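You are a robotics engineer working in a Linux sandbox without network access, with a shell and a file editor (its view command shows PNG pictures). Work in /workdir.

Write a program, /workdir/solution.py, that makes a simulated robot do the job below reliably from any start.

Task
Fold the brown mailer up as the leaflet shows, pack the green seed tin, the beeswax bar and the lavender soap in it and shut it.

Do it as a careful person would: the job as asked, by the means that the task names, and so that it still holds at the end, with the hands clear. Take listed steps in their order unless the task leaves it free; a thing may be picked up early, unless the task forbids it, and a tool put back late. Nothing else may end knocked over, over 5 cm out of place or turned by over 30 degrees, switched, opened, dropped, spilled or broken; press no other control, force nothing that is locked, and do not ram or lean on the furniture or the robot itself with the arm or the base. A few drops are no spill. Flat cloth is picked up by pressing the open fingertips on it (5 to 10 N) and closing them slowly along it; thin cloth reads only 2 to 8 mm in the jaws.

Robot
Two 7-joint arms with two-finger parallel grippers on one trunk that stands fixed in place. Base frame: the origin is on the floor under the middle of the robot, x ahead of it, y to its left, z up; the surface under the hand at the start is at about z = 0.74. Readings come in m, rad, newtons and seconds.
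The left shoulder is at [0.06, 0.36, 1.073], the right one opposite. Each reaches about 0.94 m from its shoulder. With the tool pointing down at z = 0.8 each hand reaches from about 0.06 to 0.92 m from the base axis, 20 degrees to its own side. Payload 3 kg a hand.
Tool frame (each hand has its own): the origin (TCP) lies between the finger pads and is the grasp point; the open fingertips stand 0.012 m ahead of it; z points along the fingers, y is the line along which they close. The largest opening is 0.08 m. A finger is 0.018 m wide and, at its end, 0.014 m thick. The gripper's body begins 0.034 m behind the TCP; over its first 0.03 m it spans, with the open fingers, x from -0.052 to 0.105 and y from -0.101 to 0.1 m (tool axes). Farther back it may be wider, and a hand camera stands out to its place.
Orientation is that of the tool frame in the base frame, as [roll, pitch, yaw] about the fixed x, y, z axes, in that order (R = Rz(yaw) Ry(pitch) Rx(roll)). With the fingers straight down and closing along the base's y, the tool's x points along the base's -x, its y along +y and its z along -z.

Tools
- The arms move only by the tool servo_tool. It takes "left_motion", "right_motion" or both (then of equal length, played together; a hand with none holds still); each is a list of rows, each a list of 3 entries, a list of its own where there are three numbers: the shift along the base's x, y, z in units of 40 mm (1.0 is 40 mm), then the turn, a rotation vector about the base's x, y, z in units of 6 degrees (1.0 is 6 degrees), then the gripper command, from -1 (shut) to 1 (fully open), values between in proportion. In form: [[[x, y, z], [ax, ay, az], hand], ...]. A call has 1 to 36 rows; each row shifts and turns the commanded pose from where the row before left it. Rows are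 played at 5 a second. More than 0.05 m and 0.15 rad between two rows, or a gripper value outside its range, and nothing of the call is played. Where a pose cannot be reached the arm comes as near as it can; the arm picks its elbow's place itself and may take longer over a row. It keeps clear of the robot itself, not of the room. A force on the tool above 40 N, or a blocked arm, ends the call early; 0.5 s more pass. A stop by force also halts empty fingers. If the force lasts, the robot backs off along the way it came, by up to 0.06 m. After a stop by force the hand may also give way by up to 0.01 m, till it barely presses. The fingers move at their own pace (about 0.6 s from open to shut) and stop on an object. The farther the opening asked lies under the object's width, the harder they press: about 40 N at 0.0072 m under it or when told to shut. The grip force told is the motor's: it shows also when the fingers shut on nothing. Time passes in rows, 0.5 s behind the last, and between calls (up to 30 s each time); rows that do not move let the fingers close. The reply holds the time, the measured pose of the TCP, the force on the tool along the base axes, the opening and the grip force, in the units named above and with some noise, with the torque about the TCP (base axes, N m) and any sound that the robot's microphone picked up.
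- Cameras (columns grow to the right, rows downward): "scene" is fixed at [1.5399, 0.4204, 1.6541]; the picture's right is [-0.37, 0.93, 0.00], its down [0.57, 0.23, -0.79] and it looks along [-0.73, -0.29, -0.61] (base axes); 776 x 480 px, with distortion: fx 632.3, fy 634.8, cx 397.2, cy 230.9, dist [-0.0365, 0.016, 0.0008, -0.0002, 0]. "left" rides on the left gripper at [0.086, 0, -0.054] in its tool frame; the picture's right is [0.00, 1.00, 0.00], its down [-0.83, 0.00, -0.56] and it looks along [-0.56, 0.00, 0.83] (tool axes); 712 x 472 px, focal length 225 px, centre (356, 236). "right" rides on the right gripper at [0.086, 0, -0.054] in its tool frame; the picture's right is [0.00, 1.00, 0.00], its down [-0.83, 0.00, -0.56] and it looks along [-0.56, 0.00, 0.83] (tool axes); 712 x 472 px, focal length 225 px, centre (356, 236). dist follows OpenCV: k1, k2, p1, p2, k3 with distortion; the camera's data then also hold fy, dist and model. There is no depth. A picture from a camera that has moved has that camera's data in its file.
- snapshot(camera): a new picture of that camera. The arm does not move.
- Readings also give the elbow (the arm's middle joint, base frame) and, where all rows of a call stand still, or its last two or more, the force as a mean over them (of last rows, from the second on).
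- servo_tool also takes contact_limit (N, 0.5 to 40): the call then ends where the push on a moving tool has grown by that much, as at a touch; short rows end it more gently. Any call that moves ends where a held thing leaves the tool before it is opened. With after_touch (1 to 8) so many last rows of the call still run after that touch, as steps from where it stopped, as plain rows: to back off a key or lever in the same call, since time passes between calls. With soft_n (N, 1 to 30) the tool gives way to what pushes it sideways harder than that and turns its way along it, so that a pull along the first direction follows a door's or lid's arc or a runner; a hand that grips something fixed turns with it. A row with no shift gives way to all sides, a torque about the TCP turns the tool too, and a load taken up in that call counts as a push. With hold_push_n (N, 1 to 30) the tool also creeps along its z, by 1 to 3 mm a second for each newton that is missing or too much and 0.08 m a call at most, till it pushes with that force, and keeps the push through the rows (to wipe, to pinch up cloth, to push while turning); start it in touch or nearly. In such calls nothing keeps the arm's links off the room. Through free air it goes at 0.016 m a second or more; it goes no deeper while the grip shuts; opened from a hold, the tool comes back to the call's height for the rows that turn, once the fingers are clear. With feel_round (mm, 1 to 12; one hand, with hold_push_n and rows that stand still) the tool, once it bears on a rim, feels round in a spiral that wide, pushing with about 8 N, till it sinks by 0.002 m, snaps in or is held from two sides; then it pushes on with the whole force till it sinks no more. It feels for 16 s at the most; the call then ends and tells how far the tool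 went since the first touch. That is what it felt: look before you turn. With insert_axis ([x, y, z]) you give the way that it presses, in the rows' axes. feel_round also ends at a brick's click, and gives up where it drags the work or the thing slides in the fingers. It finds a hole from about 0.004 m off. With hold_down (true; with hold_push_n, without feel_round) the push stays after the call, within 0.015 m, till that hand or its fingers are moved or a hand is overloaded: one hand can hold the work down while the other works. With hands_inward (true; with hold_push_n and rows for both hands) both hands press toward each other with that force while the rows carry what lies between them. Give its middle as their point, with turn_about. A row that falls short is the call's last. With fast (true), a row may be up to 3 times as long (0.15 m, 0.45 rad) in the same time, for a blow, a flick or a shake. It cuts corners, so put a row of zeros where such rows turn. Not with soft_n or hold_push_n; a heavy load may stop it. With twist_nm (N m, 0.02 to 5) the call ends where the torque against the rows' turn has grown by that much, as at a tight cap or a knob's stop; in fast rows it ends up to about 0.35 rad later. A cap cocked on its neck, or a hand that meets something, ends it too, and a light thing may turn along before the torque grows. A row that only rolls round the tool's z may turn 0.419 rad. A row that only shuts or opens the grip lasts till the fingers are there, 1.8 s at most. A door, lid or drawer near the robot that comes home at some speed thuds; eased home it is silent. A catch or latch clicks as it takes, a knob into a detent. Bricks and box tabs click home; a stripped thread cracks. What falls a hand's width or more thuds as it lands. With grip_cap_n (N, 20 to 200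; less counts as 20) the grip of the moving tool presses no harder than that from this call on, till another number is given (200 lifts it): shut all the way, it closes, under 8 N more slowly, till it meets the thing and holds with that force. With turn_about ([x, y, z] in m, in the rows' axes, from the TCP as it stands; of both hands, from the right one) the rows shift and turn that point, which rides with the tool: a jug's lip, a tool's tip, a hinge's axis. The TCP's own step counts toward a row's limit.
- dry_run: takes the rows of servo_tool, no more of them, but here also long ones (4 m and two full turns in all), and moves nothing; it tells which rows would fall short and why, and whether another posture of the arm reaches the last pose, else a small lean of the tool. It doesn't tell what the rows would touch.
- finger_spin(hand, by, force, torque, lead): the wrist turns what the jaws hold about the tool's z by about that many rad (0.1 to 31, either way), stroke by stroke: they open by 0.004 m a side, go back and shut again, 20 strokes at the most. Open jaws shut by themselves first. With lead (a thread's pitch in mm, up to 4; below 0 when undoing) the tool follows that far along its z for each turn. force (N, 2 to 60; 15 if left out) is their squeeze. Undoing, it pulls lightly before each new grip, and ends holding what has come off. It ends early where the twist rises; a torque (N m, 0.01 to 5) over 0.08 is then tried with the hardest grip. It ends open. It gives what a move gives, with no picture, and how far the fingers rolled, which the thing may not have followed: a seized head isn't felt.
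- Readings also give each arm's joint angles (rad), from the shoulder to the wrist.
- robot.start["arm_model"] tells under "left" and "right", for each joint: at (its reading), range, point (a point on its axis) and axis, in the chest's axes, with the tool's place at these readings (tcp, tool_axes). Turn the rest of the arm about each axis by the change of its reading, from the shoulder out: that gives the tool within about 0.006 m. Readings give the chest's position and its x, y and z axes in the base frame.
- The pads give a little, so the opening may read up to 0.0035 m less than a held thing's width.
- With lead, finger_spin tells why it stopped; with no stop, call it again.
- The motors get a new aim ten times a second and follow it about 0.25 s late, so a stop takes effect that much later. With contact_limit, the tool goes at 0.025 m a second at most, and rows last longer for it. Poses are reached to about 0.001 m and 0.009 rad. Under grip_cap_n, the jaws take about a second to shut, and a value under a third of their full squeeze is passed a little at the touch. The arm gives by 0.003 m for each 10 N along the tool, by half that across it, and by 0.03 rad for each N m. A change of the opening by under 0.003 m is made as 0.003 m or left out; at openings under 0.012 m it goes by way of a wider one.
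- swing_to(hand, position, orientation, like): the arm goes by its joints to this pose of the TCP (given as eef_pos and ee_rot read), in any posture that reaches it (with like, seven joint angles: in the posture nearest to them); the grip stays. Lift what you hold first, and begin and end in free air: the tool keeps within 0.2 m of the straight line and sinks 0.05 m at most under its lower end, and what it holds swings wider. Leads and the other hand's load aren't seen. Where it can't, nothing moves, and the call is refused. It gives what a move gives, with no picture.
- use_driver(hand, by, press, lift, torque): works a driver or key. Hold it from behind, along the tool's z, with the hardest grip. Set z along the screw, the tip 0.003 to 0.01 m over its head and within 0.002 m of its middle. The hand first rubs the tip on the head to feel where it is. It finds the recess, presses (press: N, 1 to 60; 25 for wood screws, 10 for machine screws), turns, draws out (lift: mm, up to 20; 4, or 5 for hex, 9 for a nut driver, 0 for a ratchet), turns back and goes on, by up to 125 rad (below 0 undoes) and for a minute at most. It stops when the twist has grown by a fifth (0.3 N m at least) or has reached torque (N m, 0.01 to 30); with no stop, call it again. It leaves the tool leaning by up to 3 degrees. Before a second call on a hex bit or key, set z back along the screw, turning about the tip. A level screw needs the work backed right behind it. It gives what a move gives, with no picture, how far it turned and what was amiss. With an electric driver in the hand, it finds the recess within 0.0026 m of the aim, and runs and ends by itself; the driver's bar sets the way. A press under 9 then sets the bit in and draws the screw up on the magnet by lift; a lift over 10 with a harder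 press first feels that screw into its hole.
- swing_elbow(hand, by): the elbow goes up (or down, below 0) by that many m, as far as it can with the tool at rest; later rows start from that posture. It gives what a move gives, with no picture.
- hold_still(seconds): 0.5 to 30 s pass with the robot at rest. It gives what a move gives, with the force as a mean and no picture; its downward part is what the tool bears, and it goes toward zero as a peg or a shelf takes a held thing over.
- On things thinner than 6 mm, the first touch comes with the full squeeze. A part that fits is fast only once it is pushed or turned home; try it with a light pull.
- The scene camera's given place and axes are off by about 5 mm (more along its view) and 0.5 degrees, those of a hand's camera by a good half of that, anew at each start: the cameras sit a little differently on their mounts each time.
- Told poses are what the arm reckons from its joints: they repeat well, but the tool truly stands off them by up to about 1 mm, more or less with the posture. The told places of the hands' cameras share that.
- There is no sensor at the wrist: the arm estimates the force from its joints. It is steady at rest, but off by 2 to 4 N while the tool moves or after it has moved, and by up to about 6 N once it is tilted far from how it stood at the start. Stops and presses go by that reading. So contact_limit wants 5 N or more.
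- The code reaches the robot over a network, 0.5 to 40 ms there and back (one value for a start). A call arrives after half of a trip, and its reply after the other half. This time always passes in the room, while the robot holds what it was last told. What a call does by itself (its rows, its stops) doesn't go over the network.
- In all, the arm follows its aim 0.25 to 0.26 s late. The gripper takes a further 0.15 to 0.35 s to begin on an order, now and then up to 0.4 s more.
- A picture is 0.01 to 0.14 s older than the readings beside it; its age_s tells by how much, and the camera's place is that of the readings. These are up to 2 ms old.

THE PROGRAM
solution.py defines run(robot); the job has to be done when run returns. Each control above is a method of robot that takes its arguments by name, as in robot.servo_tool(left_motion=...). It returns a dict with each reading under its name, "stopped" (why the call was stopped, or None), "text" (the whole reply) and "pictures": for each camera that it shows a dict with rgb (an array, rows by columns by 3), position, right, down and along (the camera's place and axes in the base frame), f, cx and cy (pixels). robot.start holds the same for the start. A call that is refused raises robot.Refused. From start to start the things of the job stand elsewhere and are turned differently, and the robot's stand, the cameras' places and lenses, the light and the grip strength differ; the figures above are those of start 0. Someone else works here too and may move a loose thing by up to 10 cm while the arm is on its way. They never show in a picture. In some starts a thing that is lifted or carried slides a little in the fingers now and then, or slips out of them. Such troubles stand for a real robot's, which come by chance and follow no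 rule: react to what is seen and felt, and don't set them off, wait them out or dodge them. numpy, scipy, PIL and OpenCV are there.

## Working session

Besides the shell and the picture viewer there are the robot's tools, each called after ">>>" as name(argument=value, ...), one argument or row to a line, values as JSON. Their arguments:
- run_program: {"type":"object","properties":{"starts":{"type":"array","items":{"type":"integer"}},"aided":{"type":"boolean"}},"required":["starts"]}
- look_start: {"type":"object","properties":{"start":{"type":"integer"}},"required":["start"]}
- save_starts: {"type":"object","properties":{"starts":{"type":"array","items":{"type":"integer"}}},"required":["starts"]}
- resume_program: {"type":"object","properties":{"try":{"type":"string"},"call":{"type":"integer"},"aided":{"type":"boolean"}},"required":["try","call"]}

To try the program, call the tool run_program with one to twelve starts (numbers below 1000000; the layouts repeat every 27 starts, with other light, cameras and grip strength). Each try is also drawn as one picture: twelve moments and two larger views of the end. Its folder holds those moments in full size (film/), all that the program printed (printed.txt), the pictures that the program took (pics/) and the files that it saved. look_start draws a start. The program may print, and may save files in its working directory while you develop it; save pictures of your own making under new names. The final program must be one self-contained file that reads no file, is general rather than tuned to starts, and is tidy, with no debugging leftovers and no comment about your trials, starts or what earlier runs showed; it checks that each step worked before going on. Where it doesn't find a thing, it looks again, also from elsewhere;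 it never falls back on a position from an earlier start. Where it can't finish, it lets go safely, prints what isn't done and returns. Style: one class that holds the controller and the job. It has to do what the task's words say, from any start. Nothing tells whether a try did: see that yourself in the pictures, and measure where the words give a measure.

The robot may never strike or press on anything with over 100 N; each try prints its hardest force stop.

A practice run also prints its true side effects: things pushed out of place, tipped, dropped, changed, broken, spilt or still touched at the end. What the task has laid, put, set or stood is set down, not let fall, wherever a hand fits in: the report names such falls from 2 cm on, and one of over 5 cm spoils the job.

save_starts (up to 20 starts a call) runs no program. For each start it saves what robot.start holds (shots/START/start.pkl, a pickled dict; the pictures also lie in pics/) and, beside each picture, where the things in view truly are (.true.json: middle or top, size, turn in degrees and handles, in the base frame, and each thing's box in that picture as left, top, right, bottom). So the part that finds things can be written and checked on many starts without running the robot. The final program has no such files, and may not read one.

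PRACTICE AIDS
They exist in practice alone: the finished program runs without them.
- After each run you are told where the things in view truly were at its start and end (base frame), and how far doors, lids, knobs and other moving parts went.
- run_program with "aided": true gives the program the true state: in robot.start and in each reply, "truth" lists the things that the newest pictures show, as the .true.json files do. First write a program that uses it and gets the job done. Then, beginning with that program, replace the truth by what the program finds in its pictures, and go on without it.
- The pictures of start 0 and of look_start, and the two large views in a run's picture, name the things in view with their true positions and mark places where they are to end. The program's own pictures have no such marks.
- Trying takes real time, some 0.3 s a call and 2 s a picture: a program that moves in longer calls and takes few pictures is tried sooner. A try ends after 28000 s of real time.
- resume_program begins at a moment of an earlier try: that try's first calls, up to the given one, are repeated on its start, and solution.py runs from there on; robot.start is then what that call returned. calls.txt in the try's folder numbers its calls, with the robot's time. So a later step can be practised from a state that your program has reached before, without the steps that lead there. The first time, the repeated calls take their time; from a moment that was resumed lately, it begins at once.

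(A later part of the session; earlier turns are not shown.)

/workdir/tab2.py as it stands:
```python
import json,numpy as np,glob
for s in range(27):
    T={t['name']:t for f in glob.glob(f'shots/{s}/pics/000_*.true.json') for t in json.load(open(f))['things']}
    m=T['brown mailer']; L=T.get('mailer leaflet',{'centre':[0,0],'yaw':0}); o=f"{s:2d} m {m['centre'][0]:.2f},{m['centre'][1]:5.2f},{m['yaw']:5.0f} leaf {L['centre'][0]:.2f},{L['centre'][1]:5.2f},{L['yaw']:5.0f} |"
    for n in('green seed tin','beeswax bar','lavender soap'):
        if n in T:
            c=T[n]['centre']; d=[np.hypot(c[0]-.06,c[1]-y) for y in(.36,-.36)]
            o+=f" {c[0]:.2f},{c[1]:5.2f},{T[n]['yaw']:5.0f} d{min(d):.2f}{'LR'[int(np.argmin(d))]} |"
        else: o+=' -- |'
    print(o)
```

```bash
cd /workdir && for f in runs/025_start14/solution.py runs/035_start14/solution.py runs/036_start14/solution.py exp_all.py exp_side2.py; do echo "#### $f"; cat $f; done
```

```text
#### runs/025_start14/solution.py
import sys,os
sys.path.insert(0,'/workdir')
from lib import *
@guarded
def run(robot):
    x=X(robot); P=x.P; B=x.B; fw=lambda:x.T['brown mailer front wall']['now']
    H=tool(B,90,22,0)
    x.go(right=[([0.55,-0.12,1.05],x.rot('right'),-1)],left=[([0.55,0.25,0.98],x.rot('left'),-1)])
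    x.go(right=[(P(-25,18,200),tool(B,90)),(P(-25,18,80),H),(P(-25,18,24),H)])
    x.go(right=[x.cmd['right']]*4,hold_push_n=25,hold_down=True); x.st('right','hold'); x.reloc(); B=x.B
    def way(th,r,lean,cam=-90,w=10,side=1):
        R=tool(B,cam,-lean); ed=R@[0,0,.0126]+B@[0,cos(lean),sin(lean)]*w/1000*side
        return (P(30,-51.5-r*cos(th)-1.5*side*sin(th),1.5+r*sin(th)-1.5*side*cos(th))-ed,R)
    p,R=way(0.3,66,-1,0,12)
    x.go(left=[(p+[0,0,.08],R),(p,R)],step=.015)
    x.go(left=[way(0.3,53.5,-1,0,12)]*2,step=.002); log('push',x.brief('left','front wall'))
    for th in(4,8,15,22,28):
        x.go(left=[way(th,53.5,-1,0,12)],step=.003); log(th,x.brief('left','front wall'))
    x.take(robot.hold_still(seconds=3))
    x.go(left=[way(20,57,-1,0,12),way(10,70,-1,0,12)],step=.005); log('set',fw())
    p,R=way(0.3,68,3); x.go(left=[(p+[0,.03,.03],R),(p+[0,0,.001],R)])
    for th,r,l in((0.8,53.5,3),(8,53.5,5),(16,53.5,8),(25,52,14),(35,48,20),(55,45,22),(75,45,24),(90,45,24),(105,45,24),(115,45,24),(125,45,24),(135,45,24),(142,45,24),(150,45,24)):
        x.go(left=[way(th,r,l)],step=.004); log(th,x.brief('left','front wall','left front ear','right front ear'))
    x.take(robot.hold_still(seconds=12)); x.snap('scene'); x.snap('left'); x.angles('held')
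    x.go(left=[way(t,45,24) for t in(130,110,90,75,60)],step=.01); x.angles('released')
    x.take(robot.hold_still(seconds=5)); x.angles('later')
    x.go(left=[way(60,90,24)]); x.snap('left')
    r0=fw()
    x.go(left=[way(r0+15,70,20,side=-1)])
    for d in(10,20,30,40):
        x.go(left=[way(r0+12,54,20,side=-1),way(r0-d,54,20,side=-1)],step=.005); log('rev',d,x.brief('left','front wall'))
        x.go(left=[way(r0+12,54,20,side=-1)],step=.008); log('   rest',fw())
    x.go(left=[way(90,90,24)])
#### runs/035_start14/solution.py
import sys,os
sys.path.insert(0,'/workdir')
from lib import *
@guarded
def run(robot):
    x=X(robot); P=x.P; x.snap('scene'); x.reloc(); B=x.B; x.angles()
    x.g['left']=x.g['right']=-1
    L=tool(B,90,22)
    x.go(left=[tip(x,(0,150,130),tool(B,90)),tip(x,(-65,84,80),L)])
    hold(x,'left',(-65,84),L,n=18,up=10); B=x.B
    def base(ph,lean):
        return tip(x,(60,51.5-103*cos(ph)+32.5*sin(lean),1.5+103*sin(ph)+32.5*cos(lean)),tool(B,0,lean))
    p,R=base(0,-4)
    x.go(right=[(p+[0,-.05,.2],R,0),(p+[0,0,.06],R),(p,R)]); x.grip('right',-1); x.st('right')
    N=('back wall','lid','front wall')
    for ph,l in((10,0),(20,4),(35,8),(50,12),(65,16),(80,20),(90,22),(96,24)):
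        x.go(right=[base(ph,l)],step=.008); log(ph,x.brief('right',*N),x.T['brown mailer']['tilt'],x.brief('left'))
    x.take(robot.hold_still(seconds=10)); x.snap('scene')
    x.go(right=[base(ph,l) for ph,l in((80,20),(65,16),(50,12))],step=.008); x.angles('50')
    x.go(left=[tip(x,(-65,120,70),L),tip(x,(-65,300,90),L)])
    x.go(right=[base(ph,l) for ph,l in((35,8),(20,4),(0,-4))],step=.008); x.angles('down')
    x.grip('right',-.3); x.go(right=[(p+[0,0,.07],R)]); x.snap('scene'); x.angles('free')
#### runs/036_start14/solution.py
import sys,os
sys.path.insert(0,'/workdir')
from lib import *
@guarded
def run(robot):
    x=X(robot); P=x.P; x.c=np.array([.5825,-.0105,.74]); B=x.B=np.eye(3)
    x.g['left']=x.g['right']=-1
    L=tool(B,90,22)
    def base(ph,lean):
        return tip(x,(60,51.5-103*cos(ph)+32.5*sin(lean),1.5+103*sin(ph)+32.5*cos(lean)),tool(B,0,lean))
    p,R=base(0,-4)
    x.off('left',(0,.012,.03))
    x.go(left=[tip(x,(-65,130,70),L),tip(x,(-65,300,90),L)])
    x.go(right=[base(ph,l) for ph,l in((35,8),(20,4),(0,-4))],step=.008); x.angles('down')
    x.grip('right',-.3); x.go(right=[(p+[0,0,.07],R)]); x.snap('scene'); x.angles('free'); x.reloc(); B=x.B
    V=tool(B,-90)
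    x.go(right=[(*tip(x,(-10,-15,100),V),-1),tip(x,(-10,-15,11),V)])
    hold(x,'right',(-10,-22),V,up=0,n=8)
    x.take(robot.servo_tool(right_motion=[[[0,0,0],(B@[22/6/8,0,0]).tolist(),-1]]*8+[[[0,0,0],[0,0,0],-1]]*3,hold_push_n=19,hold_down=True,turn_about=(B@[0,-.004,-.009]).tolist())); x.sync('right')
    x.st('right'); x.reloc(); B=x.B; x.angles('held')
    N=('back wall','lid','tuck flap','front wall')
    W=tool(B,90,42)
    v=lambda th,r,W=W:wall(x,1,th,r,W,0,8,42)
    x.go(left=[v(6,280),v(10,150),v(15,110)])
    for th,r in((25,75),(40,55),(55,47),(70,47),(80,47),(90,47),(105,47),(120,47),(130,47),(138,47),(144,47),(150,47)):
        x.go(left=[v(th,r)],step=.006); log(th,r,x.brief('left',*N),x.T['brown mailer']['tilt'])
    x.take(robot.hold_still(seconds=12)); x.snap('scene'); x.angles('held')
    x.go(left=[v(t,47) for t in(130,110,90,70)]+[v(40,60),v(20,120),v(12,220)],step=.01); x.angles('released')
    x.snap('scene')
#### exp_all.py
import sys,os
sys.path.insert(0,'/workdir')
from lib import *
def walls(robot,x):
    P=x.P; x.snap('scene'); x.reloc(); B=x.B
    x.g['left']=x.g['right']=-1
    N=('back wall','lid','front wall','left front ear','left back ear')
    v=lambda s,th,r,l=42:wall(x,s,th,r,tool(B,90*s,l*s),0,8,l)
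    x.cmd['left']=v(1,150,47)
    x.off('right',(0,-.008,.02)); x.angles('off')
    H=tool(B,-90,-22)
    x.go(right=[tip(x,(-10,-55,70),H),tip(x,(0,-100,75),H),v(-1,40,80),v(-1,40,60)],step=.012); x.angles('out')
    for th,l in((148,34),(152,30),(156,28),(160,26)):
        x.go(left=[v(1,th,47,l)],step=.004,turn=.05); log(th,x.brief('left',*N))
    x.take(robot.hold_still(seconds=12)); x.angles('held')
    x.go(left=[v(1,148,47,34),v(1,134,47)],step=.006); x.angles('eased')
    for th,l in((70,42),(90,42),(110,42),(125,42),(135,42),(143,40),(149,37),(154,35)):
        x.go(right=[v(-1,th,47,l)],step=.006); log(th,x.brief('left',*N),x.brief('right'))
    x.take(robot.hold_still(seconds=12)); x.snap('scene'); x.angles('held')
    back=[(t,47) for t in(130,110,90,70)]+[(40,60)]
    x.go(left=[v(1,*a) for a in back],right=[v(-1,*a) for a in back],step=.01); x.angles('released')
    x.go(left=[v(1,12,220),v(1,40,300)],right=[v(-1,60,90)]); x.reloc(); B=x.B
    R=tool(B,0,-4)
    x.go(right=[(*tip(x,(0,-62,100),R),0),tip(x,(0,-54,36),R)],left=[([.5,.35,1.0],tool(B,90))]); x.grip('right',-1); x.angles('grip')
    p,R=x.cmd['right']; c=np.array([.60,.04,.74]); up=np.array([0,0,.03])
    W=[(c+Rz(rad(a))@(p-x.c)+up,Rz(rad(a))@R) for a in np.linspace(0,-90,4)]
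    t,R2=W[-1]
    x.go(right=[(p+up,R)]+W+[(t-up,R2)],step=.015); x.grip('right',0); x.go(right=[(t+[0,0,.05],R2),(t+[0,-.2,.12],R2)]); x.snap('scene'); x.angles('free')

def ears(robot,x):
    P=x.P; x.snap('scene'); x.reloc(); B=x.B
    for side,w,h in((1,'right','left'),(-1,'left','right')):
        S='right' if side>0 else 'left'; N=('back wall','lid','front wall',S+' back ear',S+' front ear',S+' lid wing')
        out=90-90*side
        H=tool(B,180-out,-3,-side*30)
        R0=tool(B,-90+side*20,-2,25*side)
        x.go(**{h:[(*tip(x,(-side*95,-57,100),H),-.3)],w:[(*tip(x,(side*175,30,100),R0),-1)]})
        x.mv(h,tip(x,(-side*58,-54,38),H),step=.015); x.grip(h,-1); x.angles('grip'); x.reloc()
        E=lambda th,r,z,cam,ly,lx,wa:ear(x,side,1,th,r,z,tool(B,-90+side*cam,ly,lx*side),wa)
        x.mv(w,tip(x,(side*160,60,30),R0),tip(x,(side*158,81,16),R0),tip(x,(side*135,81,15),R0),step=.012); log('behind',x.brief(w,*N))
        W=[(15,43,14,20,0,25,85),(30,41,14,15,2,25,88),(45,40,14,5,0,25,88),(60,39,14,0,-8,25,88),(75,38,15,0,-13,23,88),(90,36,16,0,-14,20,88),(120,33,18,0,-14,10,83),(140,31,21,0,-14,5,76),(155,31,23,0,-12,2,70),(165,31,25,0,-10,0,66)]
        for a in W:
            x.mv(w,E(*a),step=.008); a[0]%45 or log(a[0],x.brief(w,*N))
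        x.take(robot.hold_still(seconds=10)); x.angles('held')
        x.mv(w,E(*W[7]),E(*W[6]),E(*W[5]),step=.008); log('back',x.brief(w,*N))
        F=lambda th,r,z,ly,lx:ear(x,side,-1,th,r,z,tool(B,-90,ly,lx*side),87)
        W=[(-28,38,24,-3,18),(0,36,24,-3,18),(30,35,24,-3,20),(60,34,24,-3,22),(90,34,24,-3,22),(120,33,24,0,16),(140,33,26,0,12),(155,33,28,2,10),(165,33,29,3,8)]
        p,R=F(*W[0]); x.mv(w,tip(x,(side*120,8,25),tool(B,-90,-14,20*side)),tip(x,(side*135,-20,75),R),(p+[0,0,.05],R),(p,R),step=.015); x.angles('free')
        for a in W[1:]:
            x.mv(w,F(*a),step=.008); a[0]%45 or log(a[0],x.brief(w,*N))
        x.take(robot.hold_still(seconds=10)); x.angles('held')
        x.mv(w,F(*W[6]),F(*W[5]),F(*W[4]),step=.008); log('back',x.brief(w,*N))
        R=x.cmd[w][1]
        x.mv(w,tip(x,(side*120,-22,30),R),tip(x,(side*135,-30,100),R),step=.012); x.angles('free'); x.snap('scene')
        if side>0: x.grip(h,-.3); x.mv(h,tip(x,(-side*95,-57,100),H),step=.015); x.angles('let go'); x.reloc(); B=x.B

def sides(robot,x):
    P=x.P; x.snap('scene'); x.reloc(); B=x.B; x.g['left']=-1
    for side,w,h in((-1,'left','right'),(1,'right','left')):
        S='right' if side>0 else 'left'; N=(S+' outer wall',S+' wall top',S+' inner wall','back wall','front wall',S+' back ear',S+' front ear')
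        out=90-90*side
        if side>0:
            H=tool(B,180-out,-3,-side*30)
            x.go(**{h:[(*tip(x,(-side*95,-57,100),H),-.3)],w:[(*tip(x,(side*175,-22,110),tool(B,-90)),-1)]})
            x.mv(h,tip(x,(-side*58,-54,38),H),step=.015); x.grip(h,-1); x.angles('grip')
            p,R=x.cmd[h]; x.mv(h,(p+[0,.03,0],R),step=.01); x.snap('scene'); x.reloc(); B=x.B
        if side<0:
            R=tool(B,-90,8); a=tip(x,(side*86,42,42),R,-.3)
            x.mv(w,(a[0]+[0,0,.05],R,-.3),step=.015); x.grip(w,-.3); x.mv(w,a,step=.01); x.mv(w,(a[0],R,-1),grip_cap_n=20); log('ear',x.brief(w,*N),x.last[w+'_finger_gap'])
            o=P(0,51.5,1.5)
            for t in(10,20,25,28):
                Q=B@rv([rad(t),0,0])@B.T; x.mv(w,(o+Q@(a[0]-o),Q@R),step=.005); log(t,x.brief(w,*N))
            x.take(robot.hold_still(seconds=8)); x.mv(w,(*x.cmd[w],-.4),grip_cap_n=200); log('open',x.brief(w,*N))
            p,R=x.cmd[w]; x.mv(w,(p-R[:,2]*.04,R),step=.012); x.grip(w,-1); x.angles('righted')
        G=x.cmd[h]; F=lambda *a,**k:flap(x,side,*a,**k)
        a=F(0,0,56.4,25,10,10,-22,out=15)
        x.go(**{w:[(a[0]+[0,0,.07],a[1],-1)]}); x.go(**{w:[a],h:[tilt(x,side,10,G)]},step=.012,turn=.04); x.angles('tilted'); x.snap('scene')
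        x.mv(w,F(0,0,56.4,25,10,10,-22),step=.005); log('at',x.brief(w,*N))
        for al,be,t in((10,2,7),(20,8,3),(30,15,0),(42,24,0)):
            x.go(**{w:[F(al,be,56.4,25,11,t,-22)],h:[tilt(x,side,t,G)]},step=.007,turn=.02)
        W=((52,33,22,-18),(62,42,18,-12),(75,52,12,-6),(88,65,6,0),(92,80,3,0))
        for al,be,lam,y in W:
            x.mv(w,F(al,be,44,lam,y=y),step=.008)
        x.take(robot.hold_still(seconds=5)); x.snap('scene')
        x.mv(w,F(75,62,44,10),F(60,52,44,12),F(45,45,44,12),F(45,45,44,12,out=25),step=.012); x.angles('released')
        x.mv(w,F(45,45,44,12,out=25,g=54),step=.012); x.grip(w,x.g[w])
        for al,be in((50,50),(62,55),(78,65),(88,78)):
            x.mv(w,F(al,be,46,12,g=54),step=.008)
        for u,z,g,lam in((103,50,54,12),(96.5,48,54,12),(96.5,38,52,6),(96.5,30,42,0),(96.5,24,32,0),(96.5,18,32,0),(96.5,15,32,0),(96.5,12,32,0),(96.5,10,26,0),(96.5,10,20,0),(96.5,10,15,0)):
            g0=(x.g[w]+1)*40
            x.mv(w,straddle(x,side,u,z,g,lam,g0),step=.004)
            if g<g0-1: x.grip(w,g/40-1)
            log(u,z,g,x.brief(w,*N),x.last[w+'_finger_gap'],x.last[w+'_grip_force'])
        x.snap('scene'); x.snap(w)
        x.mv(w,straddle(x,side,95.5,10,10,0,15),step=.004); x.mv(w,(*x.cmd[w],-1),grip_cap_n=20); x.take(robot.hold_still(seconds=2)); log('pinch',x.brief(w,*N),x.last[w+'_finger_gap'],x.last[w+'_grip_force'])
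        x.mv(w,(*x.cmd[w],-.3),grip_cap_n=200); log('open',x.brief(w,*N)); p,R=x.cmd[w]; x.mv(w,(p+[0,0,.07],R),step=.012); x.angles('free'); x.snap('scene'); x.snap(w)
        if ang(x,S+' outer wall')<80: return
        if side<0: x.grip(h,-.3); x.mv(h,tip(x,(-side*95,-57,100),x.cmd[h][1]),step=.015); x.angles('let go'); x.reloc(); B=x.B

@guarded
def run(robot):
    x=X(robot); walls(robot,x); log('EARS',x.n); ears(robot,x); log('SIDES',x.n); sides(robot,x)
#### exp_side2.py
import sys,os
sys.path.insert(0,'/workdir')
from lib import *
def seat(x,w,side,L):
    R=tool(x.B,-90); x.mv(w,(*tip(x,(side*88,0,85),R),-1)); x.grip(w,-1); x.mv(w,tip(x,(side*88,0,65),R),step=.01)
    for z in(60,57,54,51,48):
        o=x.mv(w,tip(x,(side*88,0,z),R),step=.002,ok=True); L(z); log('    ',[k for k in o if 'left' not in k and 'right' not in k],[l for l in o['text'].split('\n') if not l.startswith(('left','right','chest','clock','truth'))][:3]) if z==48 else 0
    x.mv(w,tip(x,(side*88,0,90),R),step=.01); L('up')
@guarded
def run(robot):
    x=X(robot); x.snap('scene'); x.reloc(); B=x.B; side=-1; w='left'; S='left'; h='right'
    names=lambda S:(S+' outer wall',S+' wall top',S+' inner wall','back wall','front wall')
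    L=lambda t:log(t,x.brief(w,*names(S)),x.last[w+'_finger_gap'],x.last[w+'_grip_force'])
    seat(x,w,side,L)
    x.grip(h,-.3); p,R=x.cmd[h]; x.mv(h,(p-R[:,2]*.03,R),step=.004); x.mv(h,tip(x,(95,-57,100),R),step=.015); x.angles('let go'); x.reloc(); B=x.B
    side,w,h,S=1,'right','left','right'
    H=tool(B,180,-3,-30)
    x.go(**{h:[(*tip(x,(-90,-57,100),H),-.3)],w:[(*tip(x,(175,-22,110),tool(B,-90)),-1)]})
    x.mv(h,tip(x,(-54,-54,38),H),step=.015); x.grip(h,-1); x.angles('grip')
    p,R=x.cmd[h]; x.mv(h,(p+[0,.02,0],R),step=.01); x.snap('scene'); x.reloc(); B=x.B
    G=x.cmd[h]; F=lambda *a,**k:flap(x,side,*a,**k)
    a=F(0,0,56.4,25,10,10,-22,out=15)
    x.go(**{w:[(a[0]+[0,0,.07],a[1],-1)]}); x.go(**{w:[a],h:[tilt(x,side,10,G)]},step=.012,turn=.04); x.angles('tilted')
    x.mv(w,F(0,0,56.4,25,10,10,-22),step=.005)
    for al,be,t in((10,2,7),(20,8,3),(30,15,0),(42,24,0)):
        x.go(**{w:[F(al,be,56.4,25,11,t,-22)],h:[tilt(x,side,t,G)]},step=.007,turn=.02)
    x.mv(w,*[F(al,be,44,lam,y=y) for al,be,lam,y in((52,33,22,-18),(62,42,18,-12),(75,52,12,-6),(88,65,6,0),(92,80,3,0))],step=.008); L('over')
    x.take(robot.hold_still(seconds=5))
    x.mv(w,F(75,62,44,10),F(60,52,44,12),F(45,45,44,12),F(45,45,44,12,out=25),step=.012); x.angles('released')
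    x.mv(w,F(45,45,44,12,out=25,g=54),step=.012); x.grip(w,x.g[w])
    x.mv(w,*[F(al,be,46,12,g=54) for al,be in((50,50),(62,55),(78,65),(88,78))],step=.008)
    for u,z,g,lam in((103,50,54,12),(96.5,48,54,12),(96.5,38,52,6),(96.5,30,42,0),(96.5,24,32,0),(96,21,22,0),(96,21,15,0)):
        g0=(x.g[w]+1)*40
        x.mv(w,straddle(x,side,u,z,g,lam,g0),step=.004)
        if g<g0-1: x.grip(w,g/40-1); L(g)
    x.mv(w,straddle(x,side,95.5,21,10,0,15),step=.004); x.mv(w,(*x.cmd[w],-1),grip_cap_n=20); L('pinch')
    for z in(16,13,10,7):
        x.mv(w,straddle(x,side,95.5,z,10,0,0),step=.002); L(z)
    x.mv(w,(*x.cmd[w],-.4),grip_cap_n=200); L('open'); x.sync(w); p,R=x.cmd[w]; x.mv(w,(p+[0,0,.07],R),step=.012); x.angles('free')
    seat(x,w,side,L); x.snap('scene')
```

```bash
cd /workdir && for f in exp_wings.py exp_tuck.py exp_pack.py runs/060_start14/solution.py exp_close2.py; do echo "#### $f"; cat $f; done; cat last.sh; ls runs; python3 tab2.py
```

```text
#### exp_wings.py
import sys,os
sys.path.insert(0,'/workdir')
from lib import *
def letgo(x,h,g=-.3,d=.06):
    x.grip(h,g); p,R=x.cmd[h]; x.mv(h,(p-R[:,2]*.025,R),step=.004); x.mv(h,(p-R[:,2]*d+[0,0,.02],R),step=.015)
def roll(x,h,side):
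    R=tool(x.B,-90,-45); p=tip(x,(side*90,-20,42),R)[0]
    x.mv(h,(p-R[:,2]*.06+[0,0,.03],R,-.2)); x.mv(h,(p-R[:,2]*.03+[0,0,.01],R),(p,R),step=.012); x.grip(h,-1); x.angles('roll')
@guarded
def run(robot):
    x=X(robot); x.snap('scene'); x.reloc(); x.g['right']=-1
    x.mv('right',tip(x,(190,-20,130),tool(x.B,-90)))
    letgo(x,'left'); x.reloc(); B=x.B
    for side,w,h,S in((1,'right','left','right'),(-1,'left','right','left')):
        N=(S+' lid wing','lid','tuck flap','back wall')
        roll(x,h,-side)
        if side<0: letgo(x,w,-.2)
        x.reloc(); ph=ang(x,'lid')
        V=lambda *a,**k:wing(x,side,*a,**k)
        a=V(-25,48,38,ph,0,out=45)
        x.mv(w,(*tip(x,(side*200,-20,140),a[1]),-1),a); x.mv(w,V(-25,48,38,ph,0),step=.012); log('behind',x.brief(w,*N))
        W=((10,48,38,ph+4,0),(30,45,37,ph+10,-5),(55,40,35,ph+12,-20),(90,34,33,-10,-45),(120,30,32,-20,-62),(140,30,32,-27,-72),(150,30,32,-31,-78),(160,30,32,-35,-80))
        for a in W:
            x.mv(w,V(*a),step=.008); log(a[0],x.brief(w,*N),x.T['brown mailer']['yaw'])
        x.take(robot.hold_still(seconds=10)); x.snap('scene'); x.angles('held')
        x.mv(w,V(*W[5]),V(*W[4]),V(90,34,33,-20,-45),V(75,34,38,-20,-45),step=.01); p,R=x.cmd[w]; x.mv(w,(p+x.B@[side*.06,-.06,.03],R)); x.angles('free')
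    ph=ang(x,'lid'); w='left'; N=('tuck flap','lid','back wall')
    def T(ph,ta,d=30):
        H,u,f=lidf(ph); om=ph-1.5+ta
        return tip(x,H+u*99.6+d*np.array([0,-sin(om),cos(om)])+[-40,0,0],tool(x.B,180,-om))
    a=T(ph,0,80); x.mv(w,(*tip(x,(-170,20,230),a[1]),0),a); x.mv(w,T(ph,0),step=.012); x.grip(w,-1); log('tuck',x.brief(w,*N))
    for a in((-28,25),(-30,50),(-30,75),(-30,90),(-30,100)):
        x.mv(w,T(*a),step=.008,turn=.08); log(a,x.brief(w,*N))
    x.take(robot.hold_still(seconds=8)); x.snap('scene')
    x.mv(w,T(-28,80),T(-26,60),step=.008,turn=.08); x.grip(w,-.3); x.mv(w,T(-26,60,80),step=.006); x.angles('free'); x.snap('scene')
#### exp_tuck.py
import sys,os
sys.path.insert(0,'/workdir')
from lib import *
def letgo(x,h,g=-.3,d=.06):
    x.grip(h,g); p,R=x.cmd[h]; x.mv(h,(p-R[:,2]*.025,R),step=.004); x.mv(h,(p-R[:,2]*d+[0,0,.02],R),step=.015)
def roll(x,h,side):
    R=tool(x.B,-90,-45); p=tip(x,(side*90,-22,42),R)[0]
    x.mv(h,(p-R[:,2]*.06+[0,0,.03],R,-.2)); x.mv(h,(p-R[:,2]*.03+[0,0,.01],R),(p,R),step=.012); x.grip(h,-1); x.angles('roll')
@guarded
def run(robot):
    x=X(robot); x.snap('scene'); x.reloc(); x.g['right']=-1
    letgo(x,'left',-.2); x.mv('left',tip(x,(-220,-40,150),tool(x.B,-90))); x.snap('scene'); x.reloc(); B=x.B
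    for side,w,h,S in((-1,'left','right','left'),):
        N=(S+' lid wing','lid','tuck flap','back wall')
        roll(x,h,-side)
        x.reloc(); ph=ang(x,'lid')
        V=lambda *a,**k:wing(x,side,*a,**k)
        a=V(-25,48,38,ph,0,out=45)
        x.mv(w,(*tip(x,(side*200,-20,140),a[1]),-1),a); x.mv(w,V(-25,48,38,ph,0),step=.012); log('behind',x.brief(w,*N))
        W=((10,48,38,ph+4,0),(30,45,37,ph+10,-5),(55,40,35,ph+12,-20),(90,34,33,-10,-45),(120,30,32,-20,-62),(140,30,32,-27,-72),(150,30,32,-31,-78))
        for a in W:
            x.mv(w,V(*a),step=.008); log(a[0],x.brief(w,*N),x.T['brown mailer']['yaw'])
        x.take(robot.hold_still(seconds=10)); x.snap('scene'); x.angles('held')
        x.mv(w,V(*W[5]),V(*W[4]),V(90,34,33,-20,-45),V(75,34,38,-20,-45),step=.01); p,R=x.cmd[w]; x.mv(w,(p+x.B@[side*.06,-.06,.03],R)); x.snap('scene'); x.angles('free')
    ph=ang(x,'lid'); w='left'; N=('tuck flap','lid','back wall')
    def T(ph,ta,d=30):
        H,u,f=lidf(ph); om=ph-1.5+ta
        return tip(x,H+u*99.6+d*np.array([0,-sin(om),cos(om)])+[-40,0,0],tool(x.B,180,-om))
    a=T(ph,0,80); x.mv(w,(*tip(x,(-170,20,230),a[1]),0),a); x.mv(w,T(ph,0),step=.012); x.grip(w,-1); log('tuck',x.brief(w,*N))
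    for a in((-28,25),(-30,50),(-30,75),(-30,90),(-30,100)):
        x.mv(w,T(*a),step=.008,turn=.08); log(a,x.brief(w,*N))
    x.take(robot.hold_still(seconds=8)); x.snap('scene')
    x.mv(w,T(-28,80),T(-26,60),step=.008,turn=.08); x.grip(w,-.3); x.mv(w,T(-26,60,80),step=.006); x.snap('scene'); x.angles('free'); x.snap('left')
#### exp_pack.py
import sys,os
sys.path.insert(0,'/workdir')
from lib import *
I=np.eye(3)
def letgo(x,h,g=-.3,d=.06):
    x.grip(h,g); p,R=x.cmd[h]; x.mv(h,(p-R[:,2]*.025,R),step=.004); x.mv(h,(p-R[:,2]*d+[0,0,.02],R),step=.015)
def lean(cam,l): return Rz(rad(cam))@tool(I,0,0,l)
def at(p,z,R): return np.array([p[0],p[1],.74+z/1000])-R[:,2]*.005
def pick(x,h,name,Rf,z,w):
    g=min(1,(w+20)/40-1); c=None
    while c!=x.T[name]['centre']:
        c=x.T[name]['centre']; R=Rf(x.T[name]['yaw']); p=at(c,z,R)-(R[:,2]*[1,1,0]*.012 if c[0]>.85 else 0)
        x.mv(h,(p+[0,0,.10],R,g)); x.mv(h,(p+[0,0,.03],R)); x.snap(h); log('  30',x.T[name]['centre'])
        if c!=x.T[name]['centre']: x.mv(h,(p+[0,0,.08],R)); continue
        x.mv(h,(p,R),step=.008); x.snap(h); log('  0',x.T[name]['centre'])
        if np.linalg.norm(np.subtract(c,x.T[name]['centre']))<.01: break
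        x.mv(h,(p+[0,0,.08],R))
    x.mv(h,(p,R,-1),grip_cap_n=20)
    x.mv(h,(p+[0,0,.02],R),step=.008); x.mv(h,(p+[-.02,0,.2],R)); log('picked',x.n,name,x.last[h+'_finger_gap'],x.last[h+'_grip_force'],x.last[h+'_wrist_force'],x.T[name]['centre'],x.T[name]['tilt'])
    if x.last[h+'_finger_gap']<.02: raise Abort()
def put(x,h,p,R,w):
    x.mv(h,(p+[0,0,.2],R)); x.mv(h,(p+[0,0,.03],R)); x.mv(h,(p,R),step=.006); log('put',x.brief(h,'lid'))
    x.grip(h,(w+7)/40-1); x.mv(h,(p+[0,0,.02],R),step=.005)
def show(x):
    log('   ',*[f"{n[:7]} {x.loc(x.T[n]['centre'])} {x.T[n]['yaw']} {x.T[n]['tilt']}" for n in('green seed tin','lavender soap','beeswax bar')])
@guarded
def run(robot):
    x=X(robot); x.snap('scene'); x.reloc(); x.g['right']=-1; B=x.B
    p,R=x.cmd['left']; x.mv('left',(p+[-.03,.1,.03],R),([.5,.33,1.02],lean(90,0)))
    letgo(x,'right',-.2); x.mv('right',([.48,-.12,.98],lean(180,0))); x.snap('scene'); x.reloc(); B=x.B
    RP=tool(B,-90,-5); S=np.array([.5,-.13])
    def pack(h,n,w,u,z):
        put(x,h,tip(x,(u,1,z),RP)[0],RP,w); show(x)
    def shove(h,u0,u1):
        x.mv(h,tip(x,(u0,1,32),RP),step=.01); x.grip(h,-1); x.mv(h,tip(x,(u0,1,17),RP),step=.005); x.mv(h,tip(x,(u1,1,17),RP),step=.005); log('shoved',x.brief(h,'lid'))
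        x.mv(h,tip(x,((u0+u1)/2,1,17),RP),step=.005); x.mv(h,tip(x,(0,-5,200),RP)); x.snap(h); show(x)
    h='right'; back=lambda a:lean(a if cos(a)<0 else a+180,5)
    pick(x,h,'lavender soap',back,14,40); pack(h,0,40,-28,17); shove(h,14,-18)
    x.mv(h,([.5,-.2,1.05],lean(-90,0)))
    h='left'; x.mv(h,([.7,.2,1.0],lean(0,-10)))
    pick(x,h,'green seed tin',lambda a:lean(a-80,-38),13,61); R=lean(-90,-38); put(x,h,at([.77,-.04],13.5,R),R,61); x.mv(h,([.75,0,1.0],R),([.6,.2,1.0],lean(0,0)),([.5,.33,1.02],lean(90,0))); x.snap('scene')
    h='right'; pick(x,h,'green seed tin',lambda a:lean(a if cos(a)>0 else a+180,-5),10,43); R=lean(0,-5); put(x,h,at(S+[.05,0],10.5,R),R,43); x.mv(h,([.53,-.13,.92],lean(-90,0))); x.snap('scene')
    pick(x,h,'green seed tin',back,14,43); pack(h,0,43,32,17); shove(h,-10,15)
    x.mv(h,([.55,-.12,1.0],lean(-90,0)),([.7,-.08,1.0],lean(0,-10))); x.snap('scene')
    pick(x,h,'beeswax bar',lambda a:lean(a-84,-42),13,66); R=lean(-60,-42); put(x,h,at(S+[.12,.02],13.5,R),R,66); x.mv(h,([.6,-.13,.96],lean(-90,0))); x.snap('scene')
    pick(x,h,'beeswax bar',back,14,34); pack(h,0,34,-1.5,22.5); x.mv(h,tip(x,(0,-5,200),RP)); x.snap(h); x.snap('scene'); show(x); x.angles()
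#### runs/060_start14/solution.py
import sys,os
sys.path.insert(0,'/workdir')
from lib import *
I=np.eye(3)
def letgo(x,h,g=-.3,d=.06):
    x.grip(h,g); p,R=x.cmd[h]; x.mv(h,(p-R[:,2]*.025,R),step=.004); x.mv(h,(p-R[:,2]*d+[0,0,.02],R),step=.015)
def lean(cam,l): return Rz(rad(cam))@tool(I,0,0,l)
def at(p,z,R): return np.array([p[0],p[1],.74+z/1000])-R[:,2]*.005
def pick(x,h,name,Rf,z,w):
    g=min(1,(w+20)/40-1); c=None
    while c!=x.T[name]['centre']:
        c=x.T[name]['centre']; R=Rf(x.T[name]['yaw']); p=at(c,z,R)-(R[:,2]*[1,1,0]*.012 if c[0]>.85 else 0)
        x.mv(h,(p+[0,0,.10],R,g)); x.mv(h,(p+[0,0,.03],R)); x.snap(h); log('  30',x.T[name]['centre'])
        if c!=x.T[name]['centre']: x.mv(h,(p+[0,0,.08],R)); continue
        x.mv(h,(p,R),step=.008); x.snap(h); log('  0',x.T[name]['centre'])
        if np.linalg.norm(np.subtract(c,x.T[name]['centre']))<.01: break
        x.mv(h,(p+[0,0,.08],R))
    x.mv(h,(p,R,-1),grip_cap_n=20)
    x.mv(h,(p+[0,0,.02],R),step=.008); x.mv(h,(p+[-.02,0,.2],R)); log('picked',x.n,name,x.last[h+'_finger_gap'],x.last[h+'_grip_force'],x.last[h+'_wrist_force'],x.T[name]['centre'],x.T[name]['tilt'])
    if x.last[h+'_finger_gap']<.02: raise Abort()
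def put(x,h,p,R,w):
    x.mv(h,(p+[0,0,.2],R)); x.mv(h,(p+[0,0,.03],R)); x.mv(h,(p,R),step=.006); log('put',x.brief(h,'lid'))
    x.grip(h,(w+7)/40-1); x.mv(h,(p+[0,0,.02],R),step=.005)
def show(x):
    log('   ',*[f"{n[:7]} {x.loc(x.T[n]['centre'])} {x.T[n]['yaw']} {x.T[n]['tilt']}" for n in('green seed tin','lavender soap','beeswax bar')])
def onflap(x,ph,ta,d,lean,off=0):
    H,u,f=lidf(ph); om=ph-1.5+ta; R=tool(x.B,-90,-lean)
    c=H+u*99.6+d*np.array([0,-sin(om),cos(om)])+(9.5+off)*np.array([0,cos(om),sin(om)])
    return (x.P(*c)-R[:,2]*.0046,R)
def home(x,h,p,R):
    r=arm.HOME.copy()
    for k in range(20): r,e=arm.ik(h,np.array(p),R,r,it=8)
    j=x.last[h+'_joint angles']; o=x.take(x.r.swing_to(hand=h,position=list(p),orientation=Rot.from_matrix(R).as_euler('xyz').tolist(),like=r.tolist())); x.cmd[h]=(np.array(p),R)
    log('home',j,r,o[h+'_joint angles'],o['stopped'],o['clock'],x.pos(h)-p,o['text'][:200])
@guarded
def run(robot):
    x=X(robot); x.snap('scene'); x.reloc(); x.g['right']=-1; B=x.B
    p,R=x.cmd['left']; x.mv('left',(p+[-.03,.1,.03],R),([.5,.36,1.02],lean(135,0),-1)); home(x,'left',[.5,.36,1.02],lean(135,0))
    letgo(x,'right',-.2); x.mv('right',([.5,-.1,.98],lean(180,0))); home(x,'right',[.5,-.1,.98],lean(-90,0)); x.snap('scene'); x.reloc(); B=x.B
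    R=tool(B,0,-4); x.mv('right',(*tip(x,(0,-60,110),R),-.2)); x.mv('right',tip(x,(0,-53,36),R),step=.012); x.grip('right',-1); x.angles('grip')
    p,R=x.cmd['right']; c=np.array([.54,-.03,.74]); up=np.array([0,0,.01]); a0=x.T['brown mailer']['yaw']
    W=[(x.c+(c-x.c)*t+Rz(rad(-a0*t))@(p-x.c)+up,Rz(rad(-a0*t))@R) for t in np.linspace(0,1,6)]
    x.mv('right',*W,(W[-1][0]-up,W[-1][1]),step=.015); x.angles('turned')
    letgo(x,'right',-.2); x.mv('right',([.42,-.14,.98],lean(-90,0))); x.snap('scene'); x.reloc(); B=x.B; x.angles('free')
    RP=tool(B,-90,-5)
    def pack(h,n,w,u,z):
        put(x,h,tip(x,(u,1,z),RP)[0],RP,w)
    h='right'; back=lambda a:lean(a if sin(a)<0 else a+180,5)
    pick(x,h,'lavender soap',back,14,40); pack(h,0,40,0,17); x.mv(h,tip(x,(0,-5,100),RP),tip(x,(0,-30,230),RP,-1)); x.snap('scene'); x.reloc(); B=x.B; log('CLOSE',x.n)
    w,h='right','left'; N=('lid','tuck flap','back wall','front wall','left lid wing','right lid wing')
    ph,ta=-16.7,52.9; F=lambda *a,**k:onflap(x,*a,**k)
    a=F(ph,ta,30,0,15)
    x.go(right=[(a[0]+[0,0,.04],a[1]),a],left=[tip(x,(0,300,230),tool(B,90))]); x.snap('scene')
    for a in((ph,ta,30,0),(-9,62,29,0),(4,70,28,0),(20,76,26,5),(35,80,24,20),(45,82,23,35),(50,84,23,42)):
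        x.mv(w,F(*a),step=.008); log(a,x.brief(w,*N))
    R=tool(B,90,3)
    x.mv(h,tip(x,(0,100,130),R),tip(x,(0,78,90),R),step=.02); x.mv(h,tip(x,(0,78,44),R),tip(x,(0,64.5,44),R),step=.006); log('back',x.brief(h,*N)); x.snap('scene')
    for a in((52,100,23,45),(52,115,23,45),(60,115,23,45),(66,112,23,45),(70,110,23,45)):
        x.mv(w,F(*a),step=.005); log(a,x.brief(w,*N),x.brief(h))
    x.snap('scene')
    p,R=x.cmd[w]; x.mv(w,(p+B@[0,-.012,0],R),step=.003); log('eased',x.brief(w,*N)); x.mv(w,(p+B@[0,-.05,.02],R),step=.01); log('off',x.brief(w,*N))
    p,R=x.cmd[h]; x.mv(h,(p+B@[0,.01,0],R),(p+B@[0,.01,.1],R),tip(x,(0,300,230),R),step=.02); x.snap('scene'); x.angles('free'); log('PRESS',x.n)
    R=tool(B,-90,-5)
    x.mv(w,tip(x,(0,-80,150),tool(B,-90,-20)),tip(x,(0,-24,125),R)); x.mv(w,tip(x,(0,-26,98),R),step=.008)
    for y,z in((-30,85),(-32,75),(-33,68),(-33,64),(-33,61),(-33,58),(-33,55)):
        x.mv(w,tip(x,(0,y,z),R),step=.003); log(z,x.brief(w,*N))
    x.take(robot.hold_still(seconds=8)); x.mv(w,tip(x,(0,-33,70),R),step=.003); x.mv(w,tip(x,(-100,-60,200),R)); x.snap('scene'); x.angles('free'); x.take(robot.hold_still(seconds=20)); x.snap('scene'); x.angles('later')
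#### exp_close2.py
import sys,os
sys.path.insert(0,'/workdir')
from lib import *
def onflap(x,ph,ta,d,lean,off=0,dy=0):
    H,u,f=lidf(ph); om=ph-1.5+ta; R=tool(x.B,-90,-lean); L=x.B.T@R; n=np.array([0,cos(om),sin(om)])
    c=H+u*99.6+d*np.array([0,-sin(om),cos(om)])+(1.5+off)*n+[0,dy,0]
    return (x.P(*c)-R@[-.009*np.tanh(8*n@L[:,0]),0,.012],R)
@guarded
def run(robot):
    x=X(robot); x.snap('scene'); x.reloc(); x.g['right']=x.g['left']=-1; B=x.B
    w,h='right','left'; N=('lid','tuck flap','back wall')
    ph,ta=-16.7,52.9; F=lambda *a,**k:onflap(x,*a,**k)
    a=F(ph,ta,30,0,15)
    x.go(right=[(a[0]+[0,0,.04],a[1]),a],left=[tip(x,(0,300,230),tool(B,90))]); x.snap('scene')
    for a in((ph,ta,34,0),(-9,62,34,0),(4,70,34,0),(20,76,34,0),(35,78,34,0),(45,78,34,10),(50,78,32,15)):
        x.mv(w,F(*a),step=.008); log(a,x.brief(w,*N))
    R=tool(B,90,2); S=lambda z,y=64.5:tip(x,(0,y,z),R)
    x.mv(h,S(130,100),S(90,78),step=.02); x.mv(h,S(44,78),S(44),step=.006); log('back',x.brief(h,*N)); x.snap('scene')
    for z in(38,34):
        x.mv(h,S(z),step=.004); log('back',z,x.brief(h,*N))
    dy=0
    for a,z in(((52,95,30,25),34),((52,110,30,30),34),((52,118,30,30),34),((52,118,30,30),34),((57,117,28,30),29.5),((62,115,26,30),25),((66,113,25,30),21.5),((69,111,24,30),19)):
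        x.go(right=[F(*a,dy=dy)],left=[S(z)],step=.004)
        dy=(x.loc(x.pos(h))-x.loc(x.cmd[h][0]))[1]+(x.loc(x.cmd[w][0])-x.loc(x.pos(w)))[1]
        log(a,round(dy,1),x.brief(w,*N),x.brief(h))
    x.snap('scene')
    p,R2=x.cmd[w]; x.mv(w,(p+B@[0,-.018,0],R2),step=.004); log('eased',x.brief(w,*N)); x.mv(w,(p+B@[0,-.04,.04],R2),step=.01); log('off',x.brief(w,*N))
    for z in(15,11):
        x.mv(h,S(z),step=.004); log('back',z,x.brief(h,*N))
    log('PRESS',x.n); R2=tool(B,-90,-25)
    x.mv(w,tip(x,(0,-36,110),R2)); x.mv(w,tip(x,(0,-36,85),R2),step=.008)
    for z in(75,69,65,62,59,56):
        x.mv(w,tip(x,(0,-37,z+4),R2),step=.003); log(z,x.brief(w,*N))
    x.mv(h,S(11,72),S(100,80),S(230,300),step=.02)
    x.take(robot.hold_still(seconds=8)); x.mv(w,tip(x,(0,-37,75),R2),step=.003); x.mv(w,tip(x,(-100,-60,200),R2)); x.snap('scene'); x.angles('free'); x.take(robot.hold_still(seconds=20)); x.snap('scene'); x.angles('later')
#!/bin/bash
d=$(ls -d /workdir/runs/* | sort -V | tail -1); echo $d; cat $d/log.txt | cut -c1-${1:-200}
003_start0
004_start0
005_start0
006_start0
007_start0
008_start0
009_start0
010_start0
011_start0
012_start0
013_start0
014_start0
015_start0
016_start10
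017_start0
018_start18
019_start14
020_start14
021_start18
022_start4
023_start4
024_start4
025_start14
026_start14
027_start14
028_start14
029_start14
030_start14
031_start14
032_start14
033_start14
034_start14
035_start14
036_start14
037_start14
038_start14
039_start14
040_start14
041_start14
042_start14
043_start14
044_start14
045_start14
046_start14
047_start14
048_start14
049_start14
050_start14
051_start14
052_start14
053_start14
054_start14
055_start14
056_start14
057_start14
058_start14
059_start14
060_start14
061_start14
 0 m 0.64,-0.01,  174 leaf 0.48,-0.36,  177 | 0.90,-0.13, -173 d0.87R | 0.81,-0.17, -101 d0.77R | 0.43, 0.10, -162 d0.45L |
 1 m 0.61,-0.03,  135 leaf 0.63,-0.38,  176 | 0.81, 0.01,   -3 d0.83L | 0.85,-0.14, -111 d0.82R | 0.30,-0.03,   96 d0.41R |
 2 m 0.54, 0.11,  174 leaf 0.50,-0.32, -172 | 0.79,-0.01, -174 d0.81R | 0.89, 0.15,  100 d0.85L | 0.35,-0.04, -101 d0.43R |
 3 m 0.54,-0.03,  -46 leaf 0.56,-0.35, -178 | 0.84, 0.04,   88 d0.84L | 0.81,-0.04,  -89 d0.81R | 0.29,-0.10,  170 d0.35R |
 4 m 0.63, 0.20,  -95 leaf 0.00, 0.00,    0 | 0.82, 0.46, -132 d0.77L | 0.71, 0.50,   57 d0.67L | 0.78,-0.06, -104 d0.78R |
 5 m 0.70, 0.00,  104 leaf 0.52,-0.37, -179 | 0.86, 0.09, -116 d0.85L | 0.89,-0.11, -174 d0.87R | 0.32, 0.15,   72 d0.34L |
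 6 m 0.60, 0.03, -178 leaf 0.67,-0.34, -178 | 0.81,-0.10,  -56 d0.79R | 0.91, 0.12,   -7 d0.88L | 0.32, 0.07,  -48 d0.39L |
 7 m 0.55, 0.18, -148 leaf 0.54,-0.22,  179 | 0.93, 0.21, -115 d0.88L | 0.81,-0.02,  -38 d0.82R | 0.35, 0.26, -130 d0.31L |
 8 m 0.52, 0.14, -135 leaf 0.65,-0.26,  178 | 0.85, 0.24,  173 d0.79L | 0.81, 0.15, -177 d0.78L | 0.28, 0.12,    9 d0.33L |
 9 m 0.65, 0.03,  118 leaf 0.62,-0.36, -177 | 0.85, 0.14, -104 d0.82L | 0.86,-0.00, -124 d0.87R | 0.30, 0.10,  -35 d0.35L |
10 m 0.55, 0.19,  180 leaf 0.58,-0.21, -179 | 0.85, 0.01,   18 d0.86L | 0.90, 0.13,  138 d0.87L | 0.28, 0.09,  176 d0.35L |
11 m 0.58, 0.14,  179 leaf 0.54,-0.23,  173 | 0.82,-0.00,  -89 d0.84R | 0.90, 0.14,  151 d0.86L | 0.30, 0.07,   75 d0.38L |
12 m 0.65, 0.28,  -72 leaf 0.00, 0.00,    0 | 0.64, 0.58,  119 d0.62L | 0.76, 0.55,   91 d0.72L | 0.62,-0.02,    4 d0.65R |
13 m 0.59, 0.03, -146 leaf 0.64,-0.34, -175 | 0.82, 0.05, -135 d0.82L | 0.87,-0.09,   -5 d0.85R | 0.34, 0.04,  -20 d0.43L |
14 m 0.62,-0.04,  172 leaf 0.63,-0.40,  174 | 0.87, 0.07,   52 d0.86L | 0.89,-0.08,   81 d0.88R | 0.35,-0.06, -107 d0.41R |
15 m 0.63, 0.12,   64 leaf 0.70,-0.19, -171 | 0.93, 0.20,    8 d0.88L | 0.83, 0.26,  -11 d0.77L | 0.31, 0.19, -170 d0.30L |
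16 m 0.59, 0.12,  162 leaf 0.55,-0.26, -176 | 0.85, 0.14,   99 d0.82L | 0.93, 0.24,  -90 d0.88L | 0.37,-0.05, -180 d0.44R |
17 m 0.49,-0.08,    6 leaf 0.61,-0.33, -169 | 0.72, 0.11,   64 d0.71L | 0.82,-0.06,  -86 d0.82R | 0.27, 0.11,  -95 d0.33L |
18 m 0.57, 0.04,  178 leaf 0.56,-0.36,  180 | 0.85, 0.01,   99 d0.87L | 0.76,-0.16,   63 d0.72R | 0.28, 0.07,  -74 d0.36L |
19 m 0.56, 0.09, -171 leaf 0.70,-0.33, -179 | 0.85,-0.11, -169 d0.83R | 0.88,-0.02,  159 d0.88R | 0.29, 0.11, -126 d0.34L |
20 m 0.52, 0.05, -123 leaf 0.65,-0.33, -172 | 0.80,-0.13,  101 d0.78R | 0.91, 0.12,    3 d0.88L | 0.27, 0.07,  176 d0.36L |
21 m 0.64,-0.02,   88 leaf 0.63,-0.40, -172 | 0.85, 0.01,  -87 d0.86L | 0.81,-0.16,    3 d0.77R | 0.29, 0.09,   43 d0.35L |
22 m 0.56,-0.01,  165 leaf 0.55,-0.38,  175 | 0.81, 0.06, -166 d0.81L | 0.83,-0.18, -148 d0.79R | 0.31,-0.12,   -3 d0.35R |
23 m 0.61,-0.10,  150 leaf 0.72,-0.42, -166 | 0.82,-0.03, -104 d0.83R | 0.90,-0.13,  107 d0.87R | 0.36, 0.04,  -45 d0.43L |
24 m 0.57,-0.05,   29 leaf 0.57,-0.33, -169 | 0.81, 0.11,  -62 d0.80L | 0.87,-0.02,  130 d0.87R | 0.27, 0.09,   59 d0.35L |
25 m 0.59, 0.23,   22 leaf 0.60,-0.11, -177 | 0.92, 0.14,  -47 d0.88L | 0.88, 0.28,  -87 d0.82L | 0.34, 0.26, -139 d0.30L |
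26 m 0.55, 0.11,  176 leaf 0.54,-0.30, -176 | 0.87,-0.05,  -67 d0.87R | 0.87, 0.16,  113 d0.83L | 0.31, 0.01, -141 d0.43L |
```

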